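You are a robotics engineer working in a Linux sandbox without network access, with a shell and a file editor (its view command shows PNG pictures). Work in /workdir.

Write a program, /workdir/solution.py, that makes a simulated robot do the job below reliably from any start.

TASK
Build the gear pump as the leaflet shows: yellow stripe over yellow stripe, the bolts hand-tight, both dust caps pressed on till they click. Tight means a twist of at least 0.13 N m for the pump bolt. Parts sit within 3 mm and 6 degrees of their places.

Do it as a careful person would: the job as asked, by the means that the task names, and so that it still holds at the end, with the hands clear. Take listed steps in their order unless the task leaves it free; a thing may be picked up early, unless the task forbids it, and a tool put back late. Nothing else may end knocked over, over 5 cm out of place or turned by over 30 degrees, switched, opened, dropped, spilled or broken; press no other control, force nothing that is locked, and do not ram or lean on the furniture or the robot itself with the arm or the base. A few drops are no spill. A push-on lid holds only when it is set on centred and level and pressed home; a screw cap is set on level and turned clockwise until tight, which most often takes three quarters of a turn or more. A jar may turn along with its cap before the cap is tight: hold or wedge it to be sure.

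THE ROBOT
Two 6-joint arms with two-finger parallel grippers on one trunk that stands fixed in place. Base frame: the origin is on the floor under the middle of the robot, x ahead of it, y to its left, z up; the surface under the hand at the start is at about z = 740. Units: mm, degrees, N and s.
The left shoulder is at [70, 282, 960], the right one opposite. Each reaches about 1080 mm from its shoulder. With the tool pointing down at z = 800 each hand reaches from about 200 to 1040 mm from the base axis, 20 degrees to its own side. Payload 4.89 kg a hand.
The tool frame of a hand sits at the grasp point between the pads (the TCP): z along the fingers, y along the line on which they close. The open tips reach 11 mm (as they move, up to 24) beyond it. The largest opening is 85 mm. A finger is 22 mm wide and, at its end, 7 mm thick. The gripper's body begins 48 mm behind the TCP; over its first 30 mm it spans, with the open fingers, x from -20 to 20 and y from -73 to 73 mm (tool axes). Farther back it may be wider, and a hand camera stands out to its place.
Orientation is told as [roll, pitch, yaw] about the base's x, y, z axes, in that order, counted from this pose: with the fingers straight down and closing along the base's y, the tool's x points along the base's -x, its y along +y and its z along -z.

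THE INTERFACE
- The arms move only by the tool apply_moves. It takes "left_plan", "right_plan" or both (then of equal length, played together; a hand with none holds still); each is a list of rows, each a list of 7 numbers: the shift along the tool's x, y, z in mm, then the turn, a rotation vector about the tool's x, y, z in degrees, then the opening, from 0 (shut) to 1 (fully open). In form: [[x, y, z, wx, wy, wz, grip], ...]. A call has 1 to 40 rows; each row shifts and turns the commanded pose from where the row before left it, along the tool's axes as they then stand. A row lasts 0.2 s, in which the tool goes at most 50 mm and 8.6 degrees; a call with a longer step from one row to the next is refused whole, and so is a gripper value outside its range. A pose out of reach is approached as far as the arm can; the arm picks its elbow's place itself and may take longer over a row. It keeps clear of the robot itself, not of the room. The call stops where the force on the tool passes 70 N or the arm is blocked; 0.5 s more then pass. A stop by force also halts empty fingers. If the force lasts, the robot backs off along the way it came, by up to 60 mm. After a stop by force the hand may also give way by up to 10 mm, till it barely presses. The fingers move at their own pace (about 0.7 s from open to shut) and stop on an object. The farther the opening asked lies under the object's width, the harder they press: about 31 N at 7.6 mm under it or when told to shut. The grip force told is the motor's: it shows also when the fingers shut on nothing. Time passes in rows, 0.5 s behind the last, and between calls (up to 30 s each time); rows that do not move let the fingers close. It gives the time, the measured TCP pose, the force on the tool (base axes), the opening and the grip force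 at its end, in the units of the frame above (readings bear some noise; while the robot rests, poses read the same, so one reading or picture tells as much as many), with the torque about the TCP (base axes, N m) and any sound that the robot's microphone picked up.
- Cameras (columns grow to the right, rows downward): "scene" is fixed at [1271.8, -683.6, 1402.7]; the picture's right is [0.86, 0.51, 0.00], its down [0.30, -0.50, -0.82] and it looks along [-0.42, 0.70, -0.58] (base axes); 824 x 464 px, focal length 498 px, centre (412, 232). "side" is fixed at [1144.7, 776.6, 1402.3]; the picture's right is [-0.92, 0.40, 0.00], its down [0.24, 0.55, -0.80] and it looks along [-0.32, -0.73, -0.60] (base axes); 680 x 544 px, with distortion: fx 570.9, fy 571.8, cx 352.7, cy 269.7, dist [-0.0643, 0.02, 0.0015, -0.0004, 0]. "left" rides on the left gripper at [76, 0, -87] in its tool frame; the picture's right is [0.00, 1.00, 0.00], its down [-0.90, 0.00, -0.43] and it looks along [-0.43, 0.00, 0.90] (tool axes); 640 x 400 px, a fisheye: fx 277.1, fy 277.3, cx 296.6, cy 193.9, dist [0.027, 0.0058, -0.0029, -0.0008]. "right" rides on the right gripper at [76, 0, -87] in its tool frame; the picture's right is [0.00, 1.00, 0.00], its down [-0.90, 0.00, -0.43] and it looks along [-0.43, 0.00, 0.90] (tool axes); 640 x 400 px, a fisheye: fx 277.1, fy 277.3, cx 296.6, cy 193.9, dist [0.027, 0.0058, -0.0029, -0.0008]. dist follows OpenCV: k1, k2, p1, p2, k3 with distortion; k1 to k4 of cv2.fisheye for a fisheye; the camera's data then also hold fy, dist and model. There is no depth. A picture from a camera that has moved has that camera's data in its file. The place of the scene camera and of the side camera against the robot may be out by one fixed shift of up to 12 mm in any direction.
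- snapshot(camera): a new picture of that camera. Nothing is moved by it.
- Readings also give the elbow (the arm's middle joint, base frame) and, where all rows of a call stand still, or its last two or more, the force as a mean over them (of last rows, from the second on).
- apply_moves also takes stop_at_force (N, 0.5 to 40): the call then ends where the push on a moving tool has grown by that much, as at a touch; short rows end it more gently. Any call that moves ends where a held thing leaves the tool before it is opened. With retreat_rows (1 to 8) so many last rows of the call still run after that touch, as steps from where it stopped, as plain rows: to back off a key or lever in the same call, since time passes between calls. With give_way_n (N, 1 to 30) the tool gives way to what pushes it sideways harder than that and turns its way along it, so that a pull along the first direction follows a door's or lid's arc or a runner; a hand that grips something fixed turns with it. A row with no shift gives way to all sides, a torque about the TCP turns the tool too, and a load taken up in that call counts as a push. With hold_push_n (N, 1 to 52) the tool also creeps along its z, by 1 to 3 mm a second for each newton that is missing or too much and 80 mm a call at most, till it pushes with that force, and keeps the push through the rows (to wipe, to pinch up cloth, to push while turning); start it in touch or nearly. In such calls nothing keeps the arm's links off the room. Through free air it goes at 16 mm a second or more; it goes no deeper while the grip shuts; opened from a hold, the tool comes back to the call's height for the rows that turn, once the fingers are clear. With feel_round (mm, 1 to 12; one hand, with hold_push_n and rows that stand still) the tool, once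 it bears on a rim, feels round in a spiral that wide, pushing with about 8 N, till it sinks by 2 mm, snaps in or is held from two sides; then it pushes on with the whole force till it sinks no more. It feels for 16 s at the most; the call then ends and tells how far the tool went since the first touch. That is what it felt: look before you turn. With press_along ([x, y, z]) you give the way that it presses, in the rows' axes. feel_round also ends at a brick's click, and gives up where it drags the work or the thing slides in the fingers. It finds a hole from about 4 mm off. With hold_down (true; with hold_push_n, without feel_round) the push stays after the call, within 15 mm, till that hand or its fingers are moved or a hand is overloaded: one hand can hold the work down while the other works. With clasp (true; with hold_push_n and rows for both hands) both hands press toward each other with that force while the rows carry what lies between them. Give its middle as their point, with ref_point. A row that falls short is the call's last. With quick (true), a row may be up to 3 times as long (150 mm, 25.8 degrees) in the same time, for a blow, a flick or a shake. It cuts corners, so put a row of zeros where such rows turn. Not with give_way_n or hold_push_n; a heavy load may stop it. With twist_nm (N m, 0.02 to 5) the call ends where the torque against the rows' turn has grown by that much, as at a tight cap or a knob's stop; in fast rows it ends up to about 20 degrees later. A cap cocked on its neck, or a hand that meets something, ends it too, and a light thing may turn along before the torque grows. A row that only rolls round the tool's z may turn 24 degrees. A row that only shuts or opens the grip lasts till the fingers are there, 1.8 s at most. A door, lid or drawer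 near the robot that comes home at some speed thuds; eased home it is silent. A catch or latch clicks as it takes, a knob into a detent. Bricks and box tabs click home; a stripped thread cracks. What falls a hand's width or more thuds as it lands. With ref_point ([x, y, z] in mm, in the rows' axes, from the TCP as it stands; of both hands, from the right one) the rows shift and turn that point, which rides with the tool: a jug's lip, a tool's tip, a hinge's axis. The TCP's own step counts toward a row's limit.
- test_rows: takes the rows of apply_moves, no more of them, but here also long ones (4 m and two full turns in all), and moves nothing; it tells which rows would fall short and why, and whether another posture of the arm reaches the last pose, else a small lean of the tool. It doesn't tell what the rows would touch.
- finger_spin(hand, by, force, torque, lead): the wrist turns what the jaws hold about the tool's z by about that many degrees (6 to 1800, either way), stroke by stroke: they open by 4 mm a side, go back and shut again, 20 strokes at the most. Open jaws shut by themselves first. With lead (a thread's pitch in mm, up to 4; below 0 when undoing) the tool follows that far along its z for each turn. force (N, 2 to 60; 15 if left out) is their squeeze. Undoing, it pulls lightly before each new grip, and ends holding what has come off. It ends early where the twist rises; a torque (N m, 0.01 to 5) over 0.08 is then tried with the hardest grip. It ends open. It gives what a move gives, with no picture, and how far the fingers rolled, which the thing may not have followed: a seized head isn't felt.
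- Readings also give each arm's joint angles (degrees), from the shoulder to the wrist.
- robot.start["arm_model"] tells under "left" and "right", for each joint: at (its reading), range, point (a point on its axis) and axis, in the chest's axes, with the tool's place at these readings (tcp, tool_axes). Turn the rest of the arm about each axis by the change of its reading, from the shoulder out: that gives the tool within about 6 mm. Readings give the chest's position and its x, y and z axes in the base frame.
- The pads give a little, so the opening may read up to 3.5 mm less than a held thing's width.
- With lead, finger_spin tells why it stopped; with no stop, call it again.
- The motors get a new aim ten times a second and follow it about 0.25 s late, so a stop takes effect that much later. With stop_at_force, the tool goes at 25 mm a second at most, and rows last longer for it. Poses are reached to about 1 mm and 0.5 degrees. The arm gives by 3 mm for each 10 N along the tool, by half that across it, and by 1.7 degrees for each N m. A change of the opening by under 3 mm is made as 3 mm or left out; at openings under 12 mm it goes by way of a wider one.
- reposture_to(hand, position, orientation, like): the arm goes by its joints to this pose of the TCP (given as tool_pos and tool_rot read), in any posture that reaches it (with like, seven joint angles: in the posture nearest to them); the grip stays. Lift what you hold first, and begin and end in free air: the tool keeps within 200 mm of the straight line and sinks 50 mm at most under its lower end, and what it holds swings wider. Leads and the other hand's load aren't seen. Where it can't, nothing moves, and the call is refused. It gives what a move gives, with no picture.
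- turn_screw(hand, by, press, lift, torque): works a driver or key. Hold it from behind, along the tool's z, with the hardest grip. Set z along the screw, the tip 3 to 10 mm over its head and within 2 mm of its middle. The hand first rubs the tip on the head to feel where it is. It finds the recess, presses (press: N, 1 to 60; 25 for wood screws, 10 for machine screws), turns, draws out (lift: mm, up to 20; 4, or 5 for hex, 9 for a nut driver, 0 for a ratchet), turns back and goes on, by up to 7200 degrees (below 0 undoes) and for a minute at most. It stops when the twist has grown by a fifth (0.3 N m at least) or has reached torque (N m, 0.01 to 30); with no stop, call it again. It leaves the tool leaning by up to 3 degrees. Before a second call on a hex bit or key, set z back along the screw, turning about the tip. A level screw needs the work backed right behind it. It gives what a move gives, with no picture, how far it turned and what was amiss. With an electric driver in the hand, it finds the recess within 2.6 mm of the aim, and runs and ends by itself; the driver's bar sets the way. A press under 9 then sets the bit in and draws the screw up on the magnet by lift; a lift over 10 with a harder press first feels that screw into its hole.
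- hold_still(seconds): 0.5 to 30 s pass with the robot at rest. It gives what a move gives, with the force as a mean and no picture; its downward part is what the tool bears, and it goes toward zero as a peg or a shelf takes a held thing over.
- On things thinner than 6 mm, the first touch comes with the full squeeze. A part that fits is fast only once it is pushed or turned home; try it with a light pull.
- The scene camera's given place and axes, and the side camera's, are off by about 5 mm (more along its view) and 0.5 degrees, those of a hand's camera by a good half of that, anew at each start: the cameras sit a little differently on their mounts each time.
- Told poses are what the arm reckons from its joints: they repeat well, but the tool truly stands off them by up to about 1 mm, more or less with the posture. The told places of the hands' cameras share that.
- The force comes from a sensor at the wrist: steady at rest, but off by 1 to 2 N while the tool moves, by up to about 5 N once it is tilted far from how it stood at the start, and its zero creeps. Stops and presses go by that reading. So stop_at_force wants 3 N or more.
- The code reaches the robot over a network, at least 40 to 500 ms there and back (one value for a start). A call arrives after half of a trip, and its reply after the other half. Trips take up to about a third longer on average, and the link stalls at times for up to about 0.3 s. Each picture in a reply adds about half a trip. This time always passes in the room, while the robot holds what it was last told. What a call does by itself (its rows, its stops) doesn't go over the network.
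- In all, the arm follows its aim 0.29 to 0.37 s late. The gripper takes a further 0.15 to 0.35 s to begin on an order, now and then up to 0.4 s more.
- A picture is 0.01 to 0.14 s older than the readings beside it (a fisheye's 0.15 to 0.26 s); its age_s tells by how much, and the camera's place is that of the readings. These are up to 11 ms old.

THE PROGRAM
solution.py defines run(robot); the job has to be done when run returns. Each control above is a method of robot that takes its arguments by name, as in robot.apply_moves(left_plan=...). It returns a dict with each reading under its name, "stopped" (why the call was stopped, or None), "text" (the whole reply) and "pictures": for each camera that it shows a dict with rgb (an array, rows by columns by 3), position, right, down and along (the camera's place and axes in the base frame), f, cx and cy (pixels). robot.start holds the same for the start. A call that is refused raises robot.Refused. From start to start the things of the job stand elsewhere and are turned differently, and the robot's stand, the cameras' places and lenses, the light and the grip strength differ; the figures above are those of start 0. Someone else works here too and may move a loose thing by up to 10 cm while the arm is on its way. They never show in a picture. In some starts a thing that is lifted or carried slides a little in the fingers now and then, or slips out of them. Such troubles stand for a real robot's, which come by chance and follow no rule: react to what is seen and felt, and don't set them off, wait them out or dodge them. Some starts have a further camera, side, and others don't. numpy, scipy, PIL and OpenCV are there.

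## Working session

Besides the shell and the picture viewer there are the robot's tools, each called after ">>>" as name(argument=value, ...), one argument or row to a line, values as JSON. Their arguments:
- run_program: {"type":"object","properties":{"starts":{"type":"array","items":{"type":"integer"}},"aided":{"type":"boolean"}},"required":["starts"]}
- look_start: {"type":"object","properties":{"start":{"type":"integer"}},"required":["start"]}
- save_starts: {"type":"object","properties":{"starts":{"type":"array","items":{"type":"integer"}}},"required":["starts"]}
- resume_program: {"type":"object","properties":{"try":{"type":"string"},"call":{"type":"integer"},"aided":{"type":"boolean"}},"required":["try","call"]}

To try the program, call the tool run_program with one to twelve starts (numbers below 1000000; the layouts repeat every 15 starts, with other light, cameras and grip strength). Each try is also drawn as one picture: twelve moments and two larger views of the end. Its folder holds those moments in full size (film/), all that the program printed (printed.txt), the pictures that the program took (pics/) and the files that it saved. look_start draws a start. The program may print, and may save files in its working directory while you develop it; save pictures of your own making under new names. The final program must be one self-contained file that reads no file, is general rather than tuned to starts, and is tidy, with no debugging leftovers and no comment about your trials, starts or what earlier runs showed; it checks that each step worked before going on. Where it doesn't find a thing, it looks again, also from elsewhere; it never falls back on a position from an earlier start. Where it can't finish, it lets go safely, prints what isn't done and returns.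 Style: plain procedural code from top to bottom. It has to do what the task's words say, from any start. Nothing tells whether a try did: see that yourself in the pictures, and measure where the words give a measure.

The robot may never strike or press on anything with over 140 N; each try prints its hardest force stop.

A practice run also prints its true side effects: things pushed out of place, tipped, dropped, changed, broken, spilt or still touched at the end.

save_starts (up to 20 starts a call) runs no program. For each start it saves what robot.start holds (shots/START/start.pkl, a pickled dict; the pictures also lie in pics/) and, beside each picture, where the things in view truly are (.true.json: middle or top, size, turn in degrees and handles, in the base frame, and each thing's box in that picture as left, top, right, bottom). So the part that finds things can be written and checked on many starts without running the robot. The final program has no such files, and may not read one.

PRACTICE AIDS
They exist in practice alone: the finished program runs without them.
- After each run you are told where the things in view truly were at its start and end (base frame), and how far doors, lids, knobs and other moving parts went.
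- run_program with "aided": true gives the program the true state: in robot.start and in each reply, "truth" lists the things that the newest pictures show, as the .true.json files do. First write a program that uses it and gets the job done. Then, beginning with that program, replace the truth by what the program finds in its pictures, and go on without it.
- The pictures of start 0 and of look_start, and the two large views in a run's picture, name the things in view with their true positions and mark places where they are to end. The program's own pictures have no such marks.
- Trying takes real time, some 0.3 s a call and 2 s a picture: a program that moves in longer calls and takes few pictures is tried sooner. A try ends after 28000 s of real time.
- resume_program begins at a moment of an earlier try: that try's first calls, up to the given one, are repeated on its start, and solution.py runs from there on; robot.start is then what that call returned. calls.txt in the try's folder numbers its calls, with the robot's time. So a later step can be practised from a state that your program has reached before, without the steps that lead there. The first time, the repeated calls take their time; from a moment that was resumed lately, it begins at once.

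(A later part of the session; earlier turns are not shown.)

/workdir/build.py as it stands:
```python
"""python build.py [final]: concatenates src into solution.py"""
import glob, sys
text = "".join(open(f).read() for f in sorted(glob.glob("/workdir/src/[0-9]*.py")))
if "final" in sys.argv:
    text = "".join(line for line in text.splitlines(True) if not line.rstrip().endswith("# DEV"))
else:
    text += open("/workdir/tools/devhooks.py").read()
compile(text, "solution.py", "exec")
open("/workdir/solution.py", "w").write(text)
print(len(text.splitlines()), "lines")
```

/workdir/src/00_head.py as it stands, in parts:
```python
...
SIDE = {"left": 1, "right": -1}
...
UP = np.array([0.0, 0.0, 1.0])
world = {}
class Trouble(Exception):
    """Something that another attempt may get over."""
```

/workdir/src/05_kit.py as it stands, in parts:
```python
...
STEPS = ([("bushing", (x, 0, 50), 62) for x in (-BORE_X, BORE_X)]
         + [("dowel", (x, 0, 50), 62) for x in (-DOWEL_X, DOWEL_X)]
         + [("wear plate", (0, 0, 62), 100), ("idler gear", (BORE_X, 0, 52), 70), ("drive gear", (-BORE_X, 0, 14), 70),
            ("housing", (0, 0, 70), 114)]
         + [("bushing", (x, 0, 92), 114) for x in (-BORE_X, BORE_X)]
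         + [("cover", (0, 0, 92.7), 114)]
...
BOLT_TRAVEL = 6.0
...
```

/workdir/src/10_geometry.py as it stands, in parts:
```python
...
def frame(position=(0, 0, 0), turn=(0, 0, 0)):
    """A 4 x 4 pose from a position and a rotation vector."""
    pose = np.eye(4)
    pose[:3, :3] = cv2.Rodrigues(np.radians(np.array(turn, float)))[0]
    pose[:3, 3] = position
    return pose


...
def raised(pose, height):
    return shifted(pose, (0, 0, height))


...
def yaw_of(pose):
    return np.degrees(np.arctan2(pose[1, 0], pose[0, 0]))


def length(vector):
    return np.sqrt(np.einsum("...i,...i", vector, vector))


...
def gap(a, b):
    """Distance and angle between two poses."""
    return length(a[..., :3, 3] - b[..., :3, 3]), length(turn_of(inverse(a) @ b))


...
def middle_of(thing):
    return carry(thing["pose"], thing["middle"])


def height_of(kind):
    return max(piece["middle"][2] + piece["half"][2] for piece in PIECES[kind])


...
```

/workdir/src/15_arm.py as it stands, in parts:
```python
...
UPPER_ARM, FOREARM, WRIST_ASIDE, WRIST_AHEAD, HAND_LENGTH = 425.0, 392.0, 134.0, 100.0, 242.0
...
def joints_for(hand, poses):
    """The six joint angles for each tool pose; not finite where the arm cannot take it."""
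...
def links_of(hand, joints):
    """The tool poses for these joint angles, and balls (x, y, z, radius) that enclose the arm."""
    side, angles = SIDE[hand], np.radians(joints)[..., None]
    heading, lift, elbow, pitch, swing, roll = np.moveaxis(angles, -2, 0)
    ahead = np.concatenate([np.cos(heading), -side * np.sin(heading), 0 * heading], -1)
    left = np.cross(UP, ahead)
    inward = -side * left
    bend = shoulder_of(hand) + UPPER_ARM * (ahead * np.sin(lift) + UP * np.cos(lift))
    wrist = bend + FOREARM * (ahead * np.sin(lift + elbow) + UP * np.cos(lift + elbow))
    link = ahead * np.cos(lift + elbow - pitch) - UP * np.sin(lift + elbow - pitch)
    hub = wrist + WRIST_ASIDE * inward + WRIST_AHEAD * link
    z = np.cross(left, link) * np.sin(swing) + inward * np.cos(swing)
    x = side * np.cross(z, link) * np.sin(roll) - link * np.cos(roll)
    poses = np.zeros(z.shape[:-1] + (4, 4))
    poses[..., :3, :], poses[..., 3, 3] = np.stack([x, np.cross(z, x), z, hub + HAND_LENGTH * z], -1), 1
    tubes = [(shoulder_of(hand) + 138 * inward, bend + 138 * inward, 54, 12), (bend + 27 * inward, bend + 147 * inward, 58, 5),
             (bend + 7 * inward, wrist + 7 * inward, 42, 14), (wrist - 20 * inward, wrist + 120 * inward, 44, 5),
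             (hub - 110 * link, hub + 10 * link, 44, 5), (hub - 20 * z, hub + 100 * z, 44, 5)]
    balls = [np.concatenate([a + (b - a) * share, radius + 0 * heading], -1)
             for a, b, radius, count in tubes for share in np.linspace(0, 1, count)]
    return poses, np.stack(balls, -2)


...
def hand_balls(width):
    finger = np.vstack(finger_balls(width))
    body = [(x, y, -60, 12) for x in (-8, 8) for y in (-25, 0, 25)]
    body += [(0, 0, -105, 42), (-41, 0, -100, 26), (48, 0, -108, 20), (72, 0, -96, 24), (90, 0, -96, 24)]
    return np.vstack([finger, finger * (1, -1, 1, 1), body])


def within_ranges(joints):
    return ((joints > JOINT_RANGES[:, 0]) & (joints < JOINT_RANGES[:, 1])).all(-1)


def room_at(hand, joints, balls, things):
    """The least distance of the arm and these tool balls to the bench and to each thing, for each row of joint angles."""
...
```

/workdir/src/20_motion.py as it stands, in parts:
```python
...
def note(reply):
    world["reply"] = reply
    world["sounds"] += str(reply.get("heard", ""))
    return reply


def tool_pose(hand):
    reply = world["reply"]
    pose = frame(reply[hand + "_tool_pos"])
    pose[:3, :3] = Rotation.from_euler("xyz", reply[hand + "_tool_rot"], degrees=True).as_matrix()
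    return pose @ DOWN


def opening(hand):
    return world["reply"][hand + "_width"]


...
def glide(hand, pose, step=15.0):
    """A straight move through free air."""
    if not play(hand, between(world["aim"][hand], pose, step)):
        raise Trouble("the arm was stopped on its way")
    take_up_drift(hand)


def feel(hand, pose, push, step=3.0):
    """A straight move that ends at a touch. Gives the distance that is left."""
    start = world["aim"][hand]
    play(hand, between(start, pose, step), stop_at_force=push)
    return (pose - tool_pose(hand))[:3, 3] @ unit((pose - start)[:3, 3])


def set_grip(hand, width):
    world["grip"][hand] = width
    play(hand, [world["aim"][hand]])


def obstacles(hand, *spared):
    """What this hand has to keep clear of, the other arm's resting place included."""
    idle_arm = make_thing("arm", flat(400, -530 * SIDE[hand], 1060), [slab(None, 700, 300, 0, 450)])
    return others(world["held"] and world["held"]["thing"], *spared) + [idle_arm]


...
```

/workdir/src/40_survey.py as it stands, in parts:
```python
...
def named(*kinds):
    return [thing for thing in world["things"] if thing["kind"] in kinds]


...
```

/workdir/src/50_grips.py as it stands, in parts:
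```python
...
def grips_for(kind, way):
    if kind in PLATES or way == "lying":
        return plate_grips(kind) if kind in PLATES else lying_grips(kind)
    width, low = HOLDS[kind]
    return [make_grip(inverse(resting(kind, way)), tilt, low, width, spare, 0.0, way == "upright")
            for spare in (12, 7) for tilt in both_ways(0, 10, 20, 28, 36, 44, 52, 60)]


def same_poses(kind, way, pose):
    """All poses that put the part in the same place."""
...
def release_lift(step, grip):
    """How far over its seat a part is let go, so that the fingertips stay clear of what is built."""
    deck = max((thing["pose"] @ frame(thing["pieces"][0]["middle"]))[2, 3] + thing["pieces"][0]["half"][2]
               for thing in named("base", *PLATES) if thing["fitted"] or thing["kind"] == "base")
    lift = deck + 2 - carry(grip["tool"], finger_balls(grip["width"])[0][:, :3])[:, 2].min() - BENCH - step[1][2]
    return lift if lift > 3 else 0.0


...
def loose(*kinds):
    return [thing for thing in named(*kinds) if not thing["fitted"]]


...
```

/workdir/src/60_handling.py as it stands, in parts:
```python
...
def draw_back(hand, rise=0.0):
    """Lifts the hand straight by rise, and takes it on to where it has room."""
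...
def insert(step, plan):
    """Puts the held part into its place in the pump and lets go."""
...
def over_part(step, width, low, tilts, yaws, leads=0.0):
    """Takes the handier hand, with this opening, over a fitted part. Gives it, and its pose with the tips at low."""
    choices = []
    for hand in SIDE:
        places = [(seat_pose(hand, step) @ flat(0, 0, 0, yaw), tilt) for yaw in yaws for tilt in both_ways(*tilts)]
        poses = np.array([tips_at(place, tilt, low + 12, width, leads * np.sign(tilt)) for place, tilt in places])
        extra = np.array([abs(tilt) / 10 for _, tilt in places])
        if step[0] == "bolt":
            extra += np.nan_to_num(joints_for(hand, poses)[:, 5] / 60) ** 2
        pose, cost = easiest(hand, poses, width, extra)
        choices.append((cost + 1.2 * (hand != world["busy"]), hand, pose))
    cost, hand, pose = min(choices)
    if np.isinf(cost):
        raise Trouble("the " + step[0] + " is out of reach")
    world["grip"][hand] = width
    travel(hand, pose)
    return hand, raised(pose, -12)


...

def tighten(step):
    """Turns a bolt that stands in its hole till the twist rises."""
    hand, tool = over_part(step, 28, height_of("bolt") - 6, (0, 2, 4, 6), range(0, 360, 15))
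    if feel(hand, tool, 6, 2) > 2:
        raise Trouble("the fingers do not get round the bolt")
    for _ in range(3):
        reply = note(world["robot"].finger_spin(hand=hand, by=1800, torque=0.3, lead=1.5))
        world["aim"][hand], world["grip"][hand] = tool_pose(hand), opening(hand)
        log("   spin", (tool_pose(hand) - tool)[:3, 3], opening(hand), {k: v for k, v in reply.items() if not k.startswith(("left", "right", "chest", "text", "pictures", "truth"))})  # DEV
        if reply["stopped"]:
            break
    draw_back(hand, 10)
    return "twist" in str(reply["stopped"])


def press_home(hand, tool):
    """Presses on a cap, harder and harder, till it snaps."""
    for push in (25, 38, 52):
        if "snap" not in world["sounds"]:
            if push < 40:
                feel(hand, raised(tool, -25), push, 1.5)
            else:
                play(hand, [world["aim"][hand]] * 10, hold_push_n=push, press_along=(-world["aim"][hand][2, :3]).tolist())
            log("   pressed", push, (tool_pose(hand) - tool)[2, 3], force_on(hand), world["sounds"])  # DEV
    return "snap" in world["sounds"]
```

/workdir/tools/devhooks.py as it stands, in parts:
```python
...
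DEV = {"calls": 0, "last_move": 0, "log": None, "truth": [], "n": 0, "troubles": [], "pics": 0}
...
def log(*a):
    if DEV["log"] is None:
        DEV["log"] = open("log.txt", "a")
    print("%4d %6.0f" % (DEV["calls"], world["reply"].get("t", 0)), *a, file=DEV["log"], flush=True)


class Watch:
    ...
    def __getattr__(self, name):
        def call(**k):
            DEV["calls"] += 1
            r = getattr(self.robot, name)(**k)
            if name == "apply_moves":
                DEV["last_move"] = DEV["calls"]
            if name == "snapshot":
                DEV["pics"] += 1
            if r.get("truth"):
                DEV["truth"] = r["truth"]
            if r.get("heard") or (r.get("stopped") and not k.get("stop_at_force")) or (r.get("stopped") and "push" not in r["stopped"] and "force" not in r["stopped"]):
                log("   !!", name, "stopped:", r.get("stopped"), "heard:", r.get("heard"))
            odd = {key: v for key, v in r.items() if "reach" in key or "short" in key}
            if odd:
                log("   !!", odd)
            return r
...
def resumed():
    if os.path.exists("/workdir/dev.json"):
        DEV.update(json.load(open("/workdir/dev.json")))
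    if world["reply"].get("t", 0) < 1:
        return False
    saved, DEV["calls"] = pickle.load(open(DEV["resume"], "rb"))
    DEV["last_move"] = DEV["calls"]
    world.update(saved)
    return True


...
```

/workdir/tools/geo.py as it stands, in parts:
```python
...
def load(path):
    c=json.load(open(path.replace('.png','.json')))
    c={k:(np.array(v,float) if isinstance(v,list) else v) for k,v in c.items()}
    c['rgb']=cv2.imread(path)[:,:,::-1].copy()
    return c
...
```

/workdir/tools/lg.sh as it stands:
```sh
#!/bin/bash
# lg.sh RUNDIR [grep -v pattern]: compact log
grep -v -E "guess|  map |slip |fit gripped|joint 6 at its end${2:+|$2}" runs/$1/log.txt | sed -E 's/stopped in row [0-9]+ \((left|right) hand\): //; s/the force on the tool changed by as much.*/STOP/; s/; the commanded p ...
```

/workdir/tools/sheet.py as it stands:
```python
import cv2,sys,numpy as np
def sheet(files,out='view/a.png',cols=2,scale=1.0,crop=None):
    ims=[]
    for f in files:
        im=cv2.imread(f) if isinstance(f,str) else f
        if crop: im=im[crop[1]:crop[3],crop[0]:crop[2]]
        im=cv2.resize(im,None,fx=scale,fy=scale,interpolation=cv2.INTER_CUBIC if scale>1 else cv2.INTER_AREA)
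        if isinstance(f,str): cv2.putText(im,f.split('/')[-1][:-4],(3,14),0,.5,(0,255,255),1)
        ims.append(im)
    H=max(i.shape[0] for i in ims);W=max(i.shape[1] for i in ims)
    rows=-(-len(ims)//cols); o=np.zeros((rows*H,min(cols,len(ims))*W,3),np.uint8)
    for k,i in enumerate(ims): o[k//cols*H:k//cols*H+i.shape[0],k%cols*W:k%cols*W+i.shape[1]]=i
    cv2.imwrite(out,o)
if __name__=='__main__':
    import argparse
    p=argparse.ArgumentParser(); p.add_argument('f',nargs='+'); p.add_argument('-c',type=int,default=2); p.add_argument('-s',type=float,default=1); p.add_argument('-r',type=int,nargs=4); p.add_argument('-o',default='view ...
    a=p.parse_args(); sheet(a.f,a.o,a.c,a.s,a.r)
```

View /workdir/runs/017_start5/film.png

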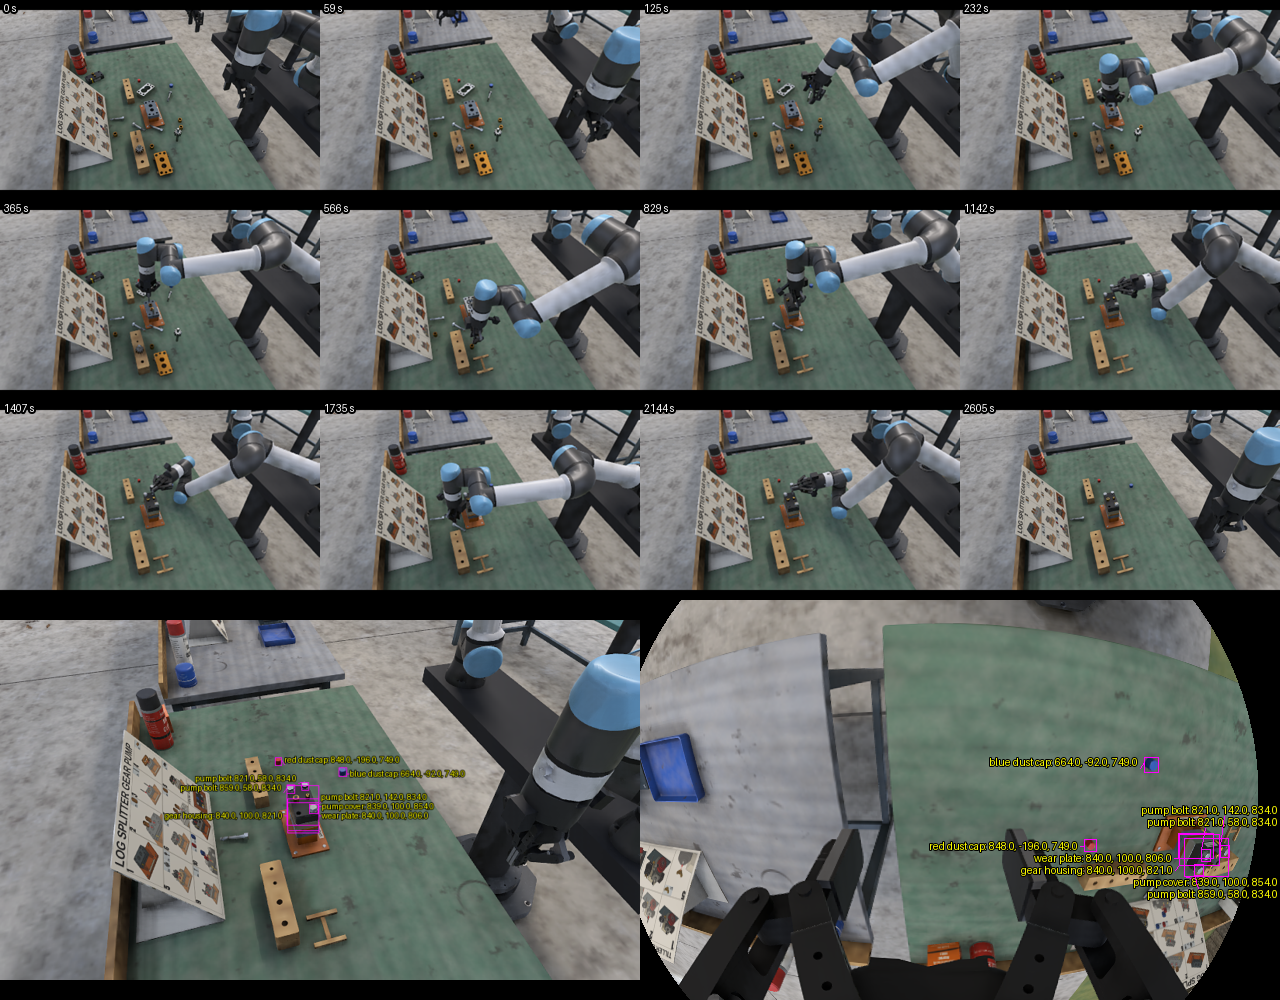

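```bash
cd /workdir; cat > tools/t15.py <<'E'
import sys; sys.path.insert(0,'/workdir/tools')
from dev import *
d=pickle.load(open('runs/017_start5/s0440.pkl','rb')); world.update(d['state'])
tool=d['tool']; held=world['held']; foot=(tool@held['pose'])[2,3]
print(foot)
for left in (16.3,12,0):
    T=raised(tool,802+left-foot); j=joints_for('left',T[None]); P,B=links_of('left',j); B=B[0]
    low=B[:,2]-B[:,3]-740; print(left,j,low.min(),low.argmin(),B[low.argmin()],low[26:41])
E
python tools/t15.py; python - <<'E'
import pickle
s=pickle.load(open('/workdir/shots/5/start.pkl','rb'))
print(s['arm_model']['left'])
E
```

```text
874.5522455429
16.3 [[ 23.17  67.18  81.89 233.88 112.7    1.72]] -5.386025126114873 36 [551.79  63.75 778.61  44.  ] [110.04  84.17  58.31  32.44   6.57   4.57   4.57   4.57   4.57   4.57  -5.39  24.49  54.37  84.24 114.12]
12 [[ 23.17  67.68  81.63 234.12 112.7    1.72]] -9.686025126114714 36 [551.79  63.75 774.31  44.  ] [106.    80.07  54.14  28.2    2.27   0.27   0.27   0.27   0.27   0.27  -9.69  20.19  50.07  79.94 109.82]
0 [[ 23.17  69.09  80.87 234.77 112.7    1.72]] -21.686025126114828 36 [551.79  63.75 762.31  44.  ] [ 94.7   68.59  42.48  16.38  -9.73 -11.73 -11.73 -11.73 -11.73 -11.73 -21.69   8.19  38.07  67.94  97.82]
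{'at': [-10.42, 6.18, 0.0, 90.71, 96.89, 89.99, -10.41], 'range': [[-170.0, 170.0], [-95.0, 112.0], [0.0, 0.0], [2.0, 164.0], [-66.0, 273.0], [-170.0, 170.0], [-175.0, 175.0]], 'point': [[60.0, 420.0, 0.0], [85.0, 284.3, 0.0], [85.0, 284.3, 0.0], [106.2, 421.4, 422.5], [489.0, 491.8, 375.6], [512.0, 366.9, 375.6], [610.3, 385.0, 275.6]], 'axis': [[0.0, 0.0, -1.0], [-0.1809, 0.9835, 0.0], [0.0, 0.0, 0.0], [-0.1809, 0.9835, 0.0], [0.1809, -0.9835, 0.0], [0.9835, 0.1809, 0.0002], [-0.0002, 0.0002, 1.0]], 'slides': [False, False, False, False, False, False, False], 'tcp': [610.4, 384.9, 133.5], 'tool_axes': [[-1.0, -0.0002, -0.0002], [-0.0002, 1.0, -0.0002], [0.0002, -0.0002, -1.0]]}
```

```bash
cd /workdir; cat >> tools/t15.py <<'E'
lift=release_lift(STEPS[13],held['grip']); print('lift',lift, world['bench'])
for left in (16.3,12,0):
    T=raised(tool,802+lift+left-foot); j=joints_for('left',T[None]); P,B=links_of('left',j); B=B[0]
    low=B[:,2]-B[:,3]-740; print(left,j,low.min(),low.argmin(),B[low.argmin()],B[30],B[17])
E
python tools/t15.py | tail -4; sed -n 443p runs/017_start5/calls.txt; grep -E "^ 44[34] " runs/017_start5/log.txt | cut -c1-600; cat runs/017_start5/printed.txt | tail -5
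```

```text
 [1250.  782.]]
16.3 [[ 23.17  64.37  83.23 232.41 112.7    1.72]] 18.907311350327973 36 [551.79  63.75 802.91  44.  ] [602.6  180.15 812.87  42.  ] [ 409.51  262.79 1143.85   42.  ]
12 [[ 23.17  64.86  83.01 232.68 112.7    1.72]] 14.607311350328246 36 [551.79  63.75 798.61  44.  ] [602.6  180.15 808.57  42.  ] [ 410.96  262.18 1140.54   42.  ]
0 [[ 23.17  66.25  82.36 233.41 112.7    1.72]] 2.607311350328132 36 [551.79  63.75 786.61  44.  ] [602.6  180.15 796.57  42.  ] [ 414.87  260.5  1131.18   42.  ]
443 1128.9 s apply_moves
 443   1123    !! apply_moves stopped: stopped in row 24 (left hand): the arm was blocked (forearm on something outside); the commanded pose is now the measured one heard: None
 443   1129    felt left 16.3 force [-4.6 -0.7  0.4] moment [0.04 0.28 0.12] off [-0.51  0.04] stopped in row 24 (left hand): the arm was blocked (forearm on something outside); the commanded pose is now the measured one
 444   1129    !! apply_moves stopped: stopped in row 2 (left hand): the arm was blocked (forearm on something outside); the commanded pose is now the measured one heard: None
 444   1130    feel_round [-0.01 -0.06 16.56] {'stopped': 'stopped in row 2 (left hand): the arm was blocked (forearm on something outside); the commanded pose is now the measured one', 't': 1130.3, 'the left forearm leant on something, up to 75 N': '', 'hardest press of base, trunk or arm so far': '79 N', 'stops so far': 2, 'stopped in row 2 (left hand)': 'the arm was blocked (forearm on something outside); the commanded pose is now the measured one'}
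Trying again: no grip on the bolt
Trying again: no grip on the bolt
Trying again: no grip on the bolt
Stopped: too many attempts
Not done: bolt, red cap, blue cap
```

```bash
cd /workdir; ls runs/017_start5/film; python -c "
import cv2,glob
f=sorted(glob.glob('runs/017_start5/film/*'))
im=cv2.imread(f[7]); print(f[7], im.shape); cv2.imwrite('view/a.png',cv2.resize(im[100:400,200:650],None,fx=2.5,fy=2.5,interpolation=cv2.INTER_CUBIC))"
```

```text
00_0s.png
01_59s.png
02_125s.png
03_232s.png
04_365s.png
05_566s.png
06_829s.png
07_1142s.png
08_1407s.png
09_1735s.png
10_2144s.png
11_2605s.png
runs/017_start5/film/07_1142s.png (400, 640, 3)
```

View /workdir/view/a.png

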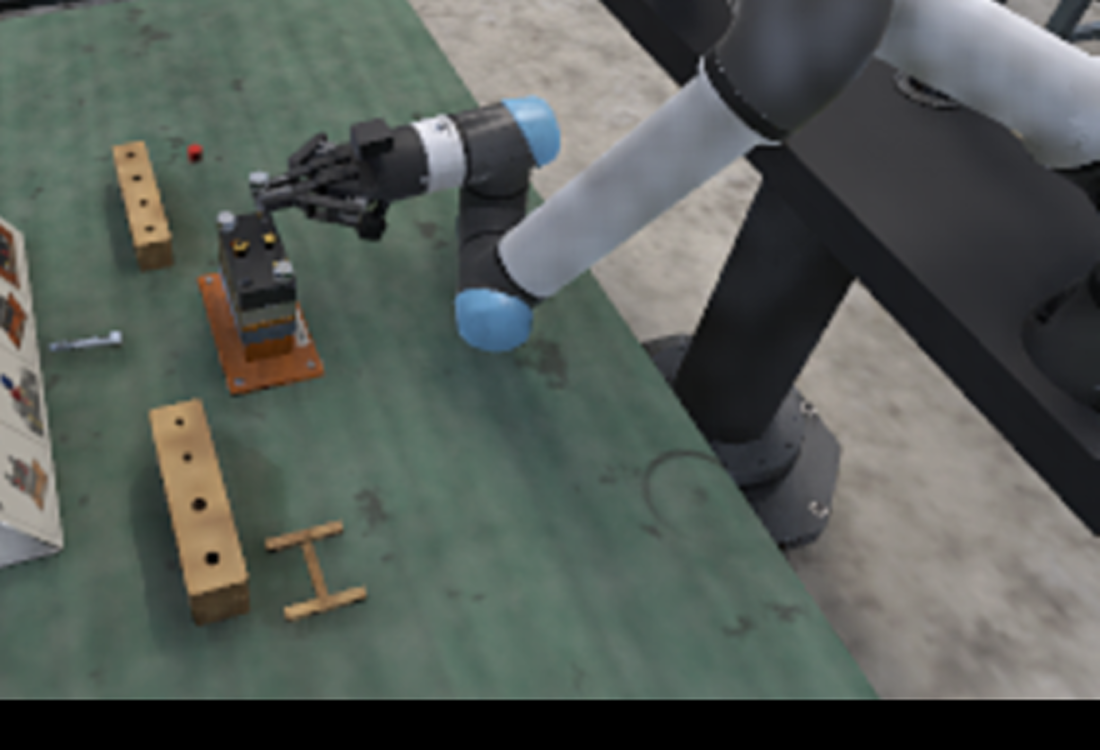

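```bash
cd /workdir
python - <<'E'
import re
p='/workdir/src/15_arm.py'; s=open(p).read()
s=s.replace("""    wrist = bend + FOREARM * (ahead * np.sin(lift + elbow) + UP * np.cos(lift + elbow))
""","""    onward = ahead * np.sin(lift + elbow) + UP * np.cos(lift + elbow)
    wrist = bend + FOREARM * onward
""")
s=s.replace("""(bend + 7 * inward, wrist + 7 * inward, 42, 14), (wrist - 20 * inward, wrist + 120 * inward, 44, 5),""",
"""(bend + 7 * inward, wrist + 7 * inward, 42, 14), (wrist - 20 * inward, wrist + 120 * inward, 44, 5),
             (wrist, wrist + 28 * onward, 58, 2),""")
open(p,'w').write(s)
E
cat > tools/why.py <<'E'
import sys; sys.path.insert(0,'/workdir/tools')
from dev import *
def why(thing,top=14,spared=()):
    grips=grips_for(thing['kind'],thing['way']); poses=same_poses(thing['kind'],thing['way'],thing['pose'])
    tools=(poses[:,None]@np.array([g['tool'] for g in grips])); rows=[]
    for hand in SIDE:
        things=obstacles(hand,thing,*spared); names=['bench']+[t['kind'] for t in things]
        for gi,g in enumerate(grips):
            J=joints_for(hand,tools[:,gi]); ok=within_ranges(J)
            if not ok.any(): continue
            worst=np.full(ok.sum(),99.); who=np.zeros(ok.sum(),int); st=np.zeros(ok.sum(),int)
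            for k,c in enumerate([lambda t:t,lambda t:t@frame((0,0,-55)),lambda t:t@frame((0,0,-20)),lambda t:raised(t,8)]):
                j=joints_for(hand,c(tools[ok,gi])); bad=~within_ranges(j)
                r=room_at(hand,np.nan_to_num(j),hand_balls(g['open']),things); r[0]=np.where(r[0]>0.4,40,r[0]); m=np.where(bad,-98,r.min(0))
                u=m<worst; worst[u]=m[u]; who[u]=r.argmin(0)[u]; st[u]=k
            i=worst.argmax(); T=tools[ok,gi][i]
            rows.append((worst[i],hand,names[who[i]],st[i],'z',T[:3,2],'x',T[:3,0],'w',g['width'],'cost %.1f'%g['cost'],J[ok][i].round()))
    rows.sort(key=lambda r:-r[0])
    print(thing['kind'],middle_of(thing),'axis',thing['pose'][:3,2],len(rows))
    for r in rows[:top]: print('  %.1f'%r[0],*r[1:])
def nearest(kind,xy): return min(loose(kind),key=lambda t:length(middle_of(t)[:2]-xy))
if __name__=='__main__':
    d=pickle.load(open(sys.argv[1],'rb')); world.update(d['state'] if isinstance(d,dict) else d[0])
    why(nearest(sys.argv[2],[float(a) for a in sys.argv[3:5]]))
E
python tools/why.py runs/017_start5/w00.pkl bolt 1012 80; ls runs/017_start0/s06*| tail -3;  python tools/why.py $(ls runs/017_start0/s06*| tail -1) bolt 1071 150;  W=210 tools/lg.sh 017_start0 | awk '/STEP 14/{p=1} p' | head -20
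```

```text
bolt [1011.7    80.2   747.78] axis [-0.98  0.19  0.08] 90
  0.1 left base 0 z [ 0.49 -0.09 -0.87] x [-0.85  0.16 -0.5 ] w 10 cost 2.7 [ 12.  81.  24. 135.  91.   1.]
  0.1 left base 0 z [ 0.49 -0.09 -0.87] x [-0.85  0.16 -0.5 ] w 10 cost 4.2 [ 12.  81.  24. 135.  91.   1.]
  -5.3 left base 2 z [ 0.8  -0.03 -0.6 ] x [ 0.57 -0.3   0.77] w 10 cost 3.0 [ 15.  80.  41. 173. 100. 171.]
  -5.4 left base 2 z [ 0.8  -0.03 -0.6 ] x [ 0.57 -0.3   0.77] w 10 cost 4.5 [ 15.  80.  41. 173. 100. 171.]
  -8.4 left base 0 z [ 0.46 -0.28 -0.85] x [-0.87  0.04 -0.49] w 10 cost 2.8 [  9.  76.  34. 141.  78.   6.]
  -8.6 left base 0 z [ 0.46 -0.28 -0.85] x [-0.87  0.04 -0.49] w 10 cost 4.3 [  9.  76.  34. 141.  78.   6.]
  -11.3 left base 0 z [ 0.49 -0.09 -0.87] x [-0.85  0.16 -0.5 ] w 10 cost 1.5 [ 12.  78.  31. 138.  91.   1.]
  -11.3 left base 0 z [ 0.49 -0.09 -0.87] x [-0.85  0.16 -0.5 ] w 10 cost 3.0 [ 12.  78.  31. 138.  91.   1.]
  -12.1 left base 0 z [ 0.53  0.09 -0.85] x [-0.83  0.29 -0.49] w 10 cost 2.8 [ 15.  80.  25. 135. 103.  -3.]
  -12.4 left base 0 z [ 0.53  0.09 -0.85] x [-0.83  0.29 -0.49] w 10 cost 4.3 [ 15.  80.  25. 135. 103.  -3.]
  -13.9 left base 2 z [ 0.8  -0.03 -0.6 ] x [ 0.57 -0.3   0.77] w 10 cost 2.0 [ 15.  78.  45. 175. 100. 171.]
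  -14.2 left base 2 z [ 0.8  -0.03 -0.6 ] x [ 0.57 -0.3   0.77] w 10 cost 3.5 [ 15.  78.  45. 175. 100. 171.]
  -15.9 left base 0 z [ 0.46 -0.28 -0.85] x [-0.87  0.04 -0.49] w 10 cost 1.8 [  9.  74.  39. 143.  78.   6.]
  -15.9 left base 2 z [ 0.6  -0.12 -0.79] x [-0.77  0.15 -0.62] w 10 cost 2.6 [ 12.  79.  34. 150.  91.   1.]
runs/017_start0/s0625.pkl
runs/017_start0/s0628.pkl
runs/017_start0/s0631.pkl
 584 1576 STEP 14 bolt cpu 82
 584 1576 plan bolt [970.79 54.63 747.78] left tilt 40 cost 5.2 lying [720. 488. 744.6]
 587 1583 close in 55.0 lying [970.77 53.42 747.78] moved 1.2 0.9 true [971. 54. 747.]
 590 1588 close in 22 lying [971.16 53.82 747.78] moved 1.1 0.8 true [971. 54. 747.]
 592 1593 gripped 9.2 [-0.9 -0.6 0.1]
 598 1610 felt left -0.3 force [-0.1 0.3 1.6] moment [-0.02 -0.08 0.06] off [-0.12 0.19] STOP
 600 1615 plan bolt [720. 450.13 747.78] left tilt 45 cost 1.4 None [840.75 -41.41 802.25]
 603 1619 close in 55.0 lying [719.74 451.14 747.78] moved 1.0 0.0 true [720. 451. 747.]
 606 1624 close in 22 lying [719.96 450.88 747.78] moved 1.1 1.2 true [720. 451. 747.]
 608 1629 gripped 9.2 [-0.3 -1.1 0.9]
 612 1633 !! apply_moves stopped: the held thing left the tool
 612 1637 TROUBLE the arm was stopped on its way @ place_part>move_part>insert>travel
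 631 1674 TROUBLE no grip on the bolt @ place_part>move_part>plan_move
 632 1676 TROUBLE no grip on the bolt @ place_part>move_part>plan_move
 633 1678 TROUBLE no grip on the bolt @ place_part>move_part>plan_move
 634 1680 TROUBLE no grip on the bolt @ place_part>move_part>plan_move
 635 1681 TROUBLE no grip on the bolt @ place_part>move_part>plan_move
 636 1683 TROUBLE no grip on the bolt @ place_part>move_part>plan_move
 637 1684 TROUBLE no grip on the bolt @ place_part>move_part>plan_move
 638 1686 TROUBLE no grip on the bolt @ place_part>move_part>plan_moveTraceback (most recent call last):
  File "/workdir/tools/why.py", line 24, in <module>
    why(nearest(sys.argv[2],[float(a) for a in sys.argv[3:5]]))
        ~~~~~~~^^^^^^^^^^^^^^^^^^^^^^^^^^^^^^^^^^^^^^^^^^^^^^^
  File "/workdir/tools/why.py", line 21, in nearest
    def nearest(kind,xy): return min(loose(kind),key=lambda t:length(middle_of(t)[:2]-xy))
                                 ~~~^^^^^^^^^^^^^^^^^^^^^^^^^^^^^^^^^^^^^^^^^^^^^^^^^^^^^^
ValueError: min() iterable argument is empty
```

```bash
cd /workdir; python - <<'E'
p='/workdir/src/60_handling.py'; s=open(p).read()
a=s.index('def tighten(step):'); b=s.index('def press_home(')
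s=s[:a]+'''def tighten(step):
    """Turns a bolt that stands in its hole till the twist rises. The fingertips stay level with its head's last place."""
    hand, tool = over_part(step, 29, height_of("bolt") - BOLT_TRAVEL - 6, (0, 2, 4), range(0, 360, 15))
    log("   spin tilt %.1f" % np.degrees(np.arccos(-tool[2, 2])), joints_for(hand, tool))  # DEV
    stopped = None
    for _ in range(6):
        if "twist" not in str(stopped):
            set_grip(hand, 29)
            glide(hand, raised(tool, max((tool_pose(hand) - tool)[2, 3], 2)), 4)
            if feel(hand, tool, 6, 2) > 2:
                raise Trouble("the fingers do not get round the bolt")
            reply = note(world["robot"].finger_spin(hand=hand, by=600, torque=0.3, lead=0.1))
            world["aim"][hand], world["grip"][hand], stopped = tool_pose(hand), opening(hand), reply["stopped"]
            log("   spin", (tool_pose(hand) - tool)[:3, 3], opening(hand), reply[hand + "_moment"], {k: v for k, v in reply.items() if not k.startswith(("left", "right", "chest", "text", "pictures", "truth"))})  # DEV
    set_grip(hand, 29)
    draw_back(hand, 10)
    return "twist" in str(stopped)


'''+s[b:]
s=s.replace('''        if step[0] == "bolt":
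            extra += np.nan_to_num(joints_for(hand, poses)[:, 5] / 60) ** 2
''','''        if step[0] == "bolt":
            extra = 5 * extra + np.nan_to_num(joints_for(hand, poses)[:, 5] / 60) ** 2
''')
open(p,'w').write(s)
p='/workdir/tools/devhooks.py'; s=open(p).read()
s=s.replace('''    saved, DEV["calls"] = pickle.load(open(DEV["resume"], "rb"))
''','''    for path in DEV["resume"].split():
        saved, DEV["calls"] = pickle.load(open(path, "rb"))
        if all(gap(saved["aim"][h], tool_pose(h))[0] < 2.5 for h in SIDE):
            break
    log("resumed", path)
''')
s=s.replace('''                log("   !!", name, "stopped:", r.get("stopped"), "heard:", r.get("heard"))''','''                log("   !!", name, "stopped:", r.get("stopped"), "heard:", r.get("heard"), r.get((world["busy"] or "left") + "_tool_pos") if "left the" in str(r.get("stopped")) else "")''')
open(p,'w').write(s)
E
python build.py; echo '{"resume": "/workdir/runs/017_start9/w11.pkl /workdir/runs/017_start6/w11.pkl", "stop": 15}' > dev.json
```

```text
1847 lines
```

>>> resume_program(
  try="017_start9",
  call=390,
  aided=true,
)

```text
start 9: the program ran to its end; ended at 1596 s after 210 calls; force stops 0; side effects: none; picture: runs/018_start9/film.png
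truly, at the start (base frame, mm): bronze bushing middle [844.0, -91.0, 750.0], turned -172.0 degrees; bronze bushing middle [983.0, -18.0, 750.0], turned 48.0 degrees; bronze bushing middle [599.0, -189.0, 750.0], turned -130.0 degrees; bronze bushing middle [908.0, -103.0, 750.0], turned 59.0 degrees; dowel pin middle [750.0, -131.0, 799.0], turned 90.0 degrees; dowel pin middle [750.0, -91.0, 799.0], turned 90.0 degrees; drive gear middle [851.0, -337.0, 790.0], turned 85.0 degrees; idler gear middle [750.0, -181.0, 813.0], turned 90.0 degrees; wear plate middle [836.0, -232.0, 753.0], turned 94.0 degrees; gear housing middle [986.0, 205.0, 751.0], turned 129.0 degrees; pump cover middle [868.0, 247.0, 761.0], turned -80.0 degrees; blue dust cap middle [699.0, 167.0, 749.0], turned 44.0 degrees; red dust cap middle [707.0, 255.0, 749.0], turned 23.0 degrees; pump bolt middle [878.0, 350.0, 747.0], turned 96.0 degrees; pump bolt middle [681.0, 354.0, 747.0], turned 122.0 degrees; pump bolt middle [994.0, 418.0, 747.0], turned 51.0 degrees
truly, at the end (base frame, mm): bronze bushing middle [860.0, 65.0, 800.0], turned 163.0 degrees; bronze bushing middle [860.0, 65.0, 842.0], turned 78.0 degrees; bronze bushing middle [860.0, 35.0, 800.0], turned 156.0 degrees; bronze bushing middle [860.0, 35.0, 842.0], turned 67.0 degrees; dowel pin middle [860.0, 96.0, 815.0], turned 87.0 degrees; dowel pin middle [860.0, 4.0, 815.0], turned 113.0 degrees; drive gear middle [860.0, 35.0, 804.0], turned 93.0 degrees; idler gear middle [860.0, 65.0, 823.0], turned 103.0 degrees; wear plate middle [860.0, 50.0, 806.0], turned 90.0 degrees; gear housing middle [860.0, 51.0, 821.0], turned 90.0 degrees; pump cover middle [860.0, 50.0, 854.0], turned 90.0 degrees; blue dust cap middle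 [699.0, 167.0, 749.0], turned 44.0 degrees; red dust cap middle [707.0, 255.0, 749.0], turned 23.0 degrees; pump bolt middle [879.0, 92.0, 834.0], turned 57.0 degrees; pump bolt middle [841.0, 8.0, 834.0], turned -150.0 degrees; pump bolt middle [879.0, 8.0, 834.0], turned 86.0 degrees
Stopped: dev stop
Not done: red cap, blue cap
```

```bash
cd /workdir; tools/lg.sh 018_start9 | grep -E "STEP|spin|touch|TROUBLE" | sed -E "s/'stopped': //; s/'t': [0-9.]+, //; s/the twist at the wrist rose to the torque asked for/TWIST/"
```

```text
 390 771 STEP 11 bolt cpu 1
 412 818 touch left over -0.2
 414 822 spin tilt 4.0 [17.95 68.76 19.69 92.35 89.14 -12.36]
 418 867 spin [0.57 -0.25 -0.92] 28.4 [-0.01, -0.05, 0.02] {None, 'fingers rolled': 600.0, 'strokes': 5}
 422 912 spin [0.77 -0.65 -1.32] 25.9 [0.0, -0.03, 0.02] {None, 'fingers rolled': 600.0, 'strokes': 5}
 426 917 !! finger_spin stopped: TWIST heard: None 
 426 944 spin [0.77 -0.55 0.28] 25.9 [0.01, -0.03, 0.01] {'TWIST', 'fingers rolled': 239.0, 'strokes'
 430 953 touch left over -6.3
 435 961 STEP 12 bolt cpu 5
 472 1039 touch left over -0.3
 474 1042 spin tilt 0.0 [13.53 55.59 44.52 100.12 90. -1.87]
 478 1087 spin [-0.99 -0.63 -1.91] 29.2 [-0.08, -0.07, 0.01] {None, 'fingers rolled': 600.0, 'strokes': 5}
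 482 1132 spin [-0.59 -0.33 -2.51] 29.2 [0.01, 0.01, 0.02] {None, 'fingers rolled': 600.0, 'strokes': 5}
 486 1137 !! finger_spin stopped: TWIST heard: None 
 486 1164 spin [-0.29 -0.93 -1.11] 30.0 [-0.01, -0.06, 0.0] {'TWIST', 'fingers rolled': 249.0, 'stro
 490 1174 touch left over -6.2
 495 1182 STEP 13 bolt cpu 14
 516 1225 touch left over -0.3
 518 1228 spin tilt 0.0 [12.97 63.59 29. 92.59 90. -2.41]
 522 1273 spin [-0.49 -0.11 -2.61] 29.2 [0.06, -0.07, 0.01] {None, 'fingers rolled': 600.0, 'strokes': 5}
 526 1318 spin [-0.49 -0.91 -1.81] 29.2 [-0.02, -0.05, -0.01] {None, 'fingers rolled': 600.0, 'strokes': 5}
 530 1323 !! finger_spin stopped: TWIST heard: None 
 530 1350 spin [-0.49 -0.61 -0.71] 30.0 [0.02, -0.05, 0.01] {'TWIST', 'fingers rolled': 250.0, 'stro
 534 1359 touch left over -6.1
 539 1367 STEP 14 bolt cpu 18
 576 1449 touch left over -0.1
 578 1452 spin tilt 0.0 [18.95 63.58 29.03 92.6 90. 3.83]
 582 1497 spin [-0.24 -1.08 0.99] 28.9 [-0.05, -0.08, -0.01] {None, 'fingers rolled': 600.0, 'strokes': 5}
 586 1542 spin [0.16 -0.98 -2.21] 25.9 [0.02, -0.03, 0.02] {None, 'fingers rolled': 600.0, 'strokes': 5}
 590 1547 !! finger_spin stopped: TWIST heard: None 
 590 1574 spin [0.46 -0.68 -0.91] 25.9 [0.01, -0.08, 0.02] {'TWIST', 'fingers rolled': 249.0, 'strok
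 594 1583 touch left over -6.2
 599 1591 STEP 15 red cap cpu 27
 599 1591 TROUBLE dev stop @ build>checkpoint
```

```bash
cd /workdir; cat > tools/t16.py <<'E'
import sys; sys.path.insert(0,'/workdir/tools')
from why import *
import t10
t10.world=world
def scene(s):
    t10.scene(s)
for s,k,xy in ((1,'housing',(1087,161)),(3,'bushing',(1103,-200)),(14,'bolt',(1006,30))):
    scene(s); print('==',s); why(nearest(k,xy),7)
    for t in named('leaflet','clutter'): print(t['kind'],middle_of(t),t['pieces'][0]['half'],'%.0f'%yaw_of(t['pose']))
E
cat tools/t4.py | head -20; python tools/t16.py
```

```text
from dev import *
def surveyviews(s): return [loadview(f) for f in sorted(glob.glob(f'data/survey{s}/pics/*_[lr]*.png'))]
def truepump(s):
    d=[t for t in truths(s) if t['name']=='idler gear'][0]; A=d['centre'][0]<800
    return flat(860,d['centre'][1]+231,740,90) if A else flat(840,d['centre'][1]-231,740,-90)
if __name__=='__main__':
  for s in map(int,sys.argv[1:]):
    t0=time.time(); vs=surveyviews(s); tr=truths(s); P=truepump(s)
    coarse=make_chart(vs,(400,-720),(1280,720),6); ch=make_chart(vs,(480,-640),(1220,640),2.5)
    print('start',s,'pump',P[:2,3],yaw_of(P))
    for kind,way,floor,c in [('leaflet','upright',740,coarse),('base','upright',740,ch),('tall rack','upright',740,ch),('low rack','upright',740,ch),('wear plate','upright',749,ch),('housing','upright',740,ch),('cover','upright',740,ch),('drive gear','upright',740,ch),('idler gear','upright',782,ch),('dowel','upright',774,ch),('bushing','upright',740,ch),('red cap','upright',740,ch),('blue cap','upright',740,ch),('bolt','lying',740,ch)]:
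        t1=time.time(); m=matches(c,kind,way,floor); out=[]
        for sc,p in m[:COUNTS.get(kind,1)+3]:
            mid=middle_of(make_thing(kind,p)); T=[t for t in tr if t['name']==kind]
            d=min([length(mid[:2]-t['centre'][:2]) for t in T] or [-1])
            out.append(f'{sc:.2f}'+(f'[{d:.0f}]' if 0<=d<12 else f'({mid[0]:.0f},{mid[1]:.0f},{yaw_of(p):.0f})'))
        print(f'  {kind:11s} {time.time()-t1:.1f}s',' '.join(out))
== 1
housing [1087.  161.  751.] axis [0. 0. 1.] 24
  -1.9 left clutter 2 z [ 0.65 -0.34 -0.68] x [-0.6   0.32 -0.73] w 22.3 cost 3.5 [ -0.  90.  12. 146.  70. -20.]
  -1.9 left clutter 2 z [ 0.65 -0.34 -0.68] x [ 0.6  -0.32  0.73] w 22.3 cost 3.5 [ -0.  90.  12. 146.  70. 160.]
  -1.9 left clutter 2 z [ 0.65 -0.34 -0.68] x [ 0.6  -0.32  0.73] w 22.3 cost 3.5 [ -0.  90.  12. 146.  70. 160.]
  -1.9 left clutter 2 z [ 0.65 -0.34 -0.68] x [-0.6   0.32 -0.73] w 22.3 cost 3.5 [ -0.  90.  12. 146.  70. -20.]
  -6.2 left clutter 2 z [ 0.7  -0.37 -0.62] x [-0.54  0.29 -0.79] w 22.3 cost 3.7 [ -1.  89.  18. 155.  68. -19.]
  -6.2 left clutter 2 z [ 0.7  -0.37 -0.62] x [ 0.54 -0.29  0.79] w 22.3 cost 3.7 [ -1.  89.  18. 155.  68. 161.]
  -6.2 left clutter 2 z [ 0.7  -0.37 -0.62] x [ 0.54 -0.29  0.79] w 22.3 cost 3.7 [ -1.  89.  18. 155.  68. 161.]
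leaflet [551.47 -20.58 877.  ] [210.  152.5   1.5] 90
clutter [ 491. -589.  865.] [ 99.5  45.5 125. ] 90
clutter [497. 575. 865.] [117.5  51.5 125. ] 90
== 3
bushing [1103. -200.  750.] axis [0. 0. 1.] 12
  -16.8 right clutter 0 z [ 0.79 -0.06 -0.62] x [-0.61  0.05 -0.79] w 20 cost 0.7 [  7.  91.  16. 158.  99.   7.]
  -16.8 right clutter 0 z [ 0.79 -0.06 -0.62] x [-0.61  0.05 -0.79] w 20 cost 2.2 [  7.  91.  16. 158.  99.   7.]
  -24.4 right bench 0 z [ 0.86 -0.07 -0.5 ] x [-0.5   0.04 -0.87] w 20 cost 0.9 [  7.  92.  19. 170. 100.   6.]
  -24.4 right bench 0 z [ 0.86 -0.07 -0.5 ] x [-0.5   0.04 -0.87] w 20 cost 2.4 [  7.  92.  19. 170. 100.   6.]
  -30.3 right clutter 3 z [ 0.69  0.04 -0.72] x [-0.72 -0.04 -0.69] w 20 cost 0.5 [  5.  90.  13. 146.  91.   1.]
  -30.3 right clutter 3 z [ 0.69  0.04 -0.72] x [-0.72 -0.04 -0.69] w 20 cost 2.0 [  5.  90.  13. 146.  91.   1.]
  -52.6 right clutter 0 z [ 0.66  0.21 -0.72] x [0.68 0.22 0.69] w 20 cost 0.5 [  2.  88.  16. 147.  79. 168.]
leaflet [543.83 120.48 877.  ] [210.  152.5   1.5] 89
clutter [ 494. -466.  865.] [ 78.5  42.5 125. ] 90
clutter [500. 671. 865.] [111.5  48.5 125. ] 90
== 14
bolt [1006.32   29.86  747.78] axis [-0.98 -0.2   0.08] 168
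  -6.9 left leaflet 0 z [ 0.64 -0.04 -0.77] x [0.74 0.31 0.6 ] w 10 cost 1.7 [  17.   78.   36.  152.   99. -149.]
  -7.3 left leaflet 0 z [ 0.64 -0.04 -0.77] x [0.74 0.31 0.6 ] w 10 cost 3.2 [  17.   78.   36.  152.   99. -149.]
  -8.1 left leaflet 0 z [ 0.53 -0.08 -0.85] x [0.82 0.3  0.49] w 10 cost 1.8 [  16.   78.   31.  141.   94. -149.]
  -8.5 left leaflet 0 z [ 0.53 -0.08 -0.85] x [0.82 0.3  0.49] w 10 cost 3.3 [  16.   78.   31.  141.   94. -149.]
  -14.5 right leaflet 0 z [ 0.57  0.29 -0.77] x [0.8  0.01 0.6 ] w 10 cost 1.7 [  16.   81.   29.  149.   83. -167.]
  -14.7 right leaflet 0 z [ 0.57  0.29 -0.77] x [0.8  0.01 0.6 ] w 10 cost 3.2 [  16.   81.   29.  149.   83. -167.]
  -15.3 right base 0 z [ 0.66  0.29 -0.69] x [ 0.73 -0.02  0.69] w 10 cost 1.8 [  17.   81.   34.  161.   85. -166.]
leaflet [544.01  22.01 877.  ] [210.  152.5   1.5] 91
clutter [ 491. -592.  865.] [ 96.5  45.5 125. ] 90
clutter [494. 578. 865.] [114.5  48.5 125. ] 90
```

```bash
cd /workdir; ls shots/1/pics; python - <<'E'
import cv2,numpy as np
ims=[]
for s in (1,3,14,12):
    im=cv2.imread(f'/workdir/shots/{s}/pics/000_scene.png'); im=cv2.resize(im,(760,int(760*im.shape[0]/im.shape[1]))); im=cv2.copyMakeBorder(im,0,max(0,570-im.shape[0]),0,0,0)[:570]; cv2.putText(im,str(s),(5,25),0,1,(255,255,0),2); ims.append(im)
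cv2.imwrite('/workdir/view/a.png',np.vstack([np.hstack(ims[:2]),np.hstack(ims[2:])]))
E
```

```text
000_left.json
000_left.png
000_left.true.json
000_right.json
000_right.png
000_right.true.json
000_scene.json
000_scene.png
000_scene.true.json
000_side.json
000_side.png
000_side.true.json
```

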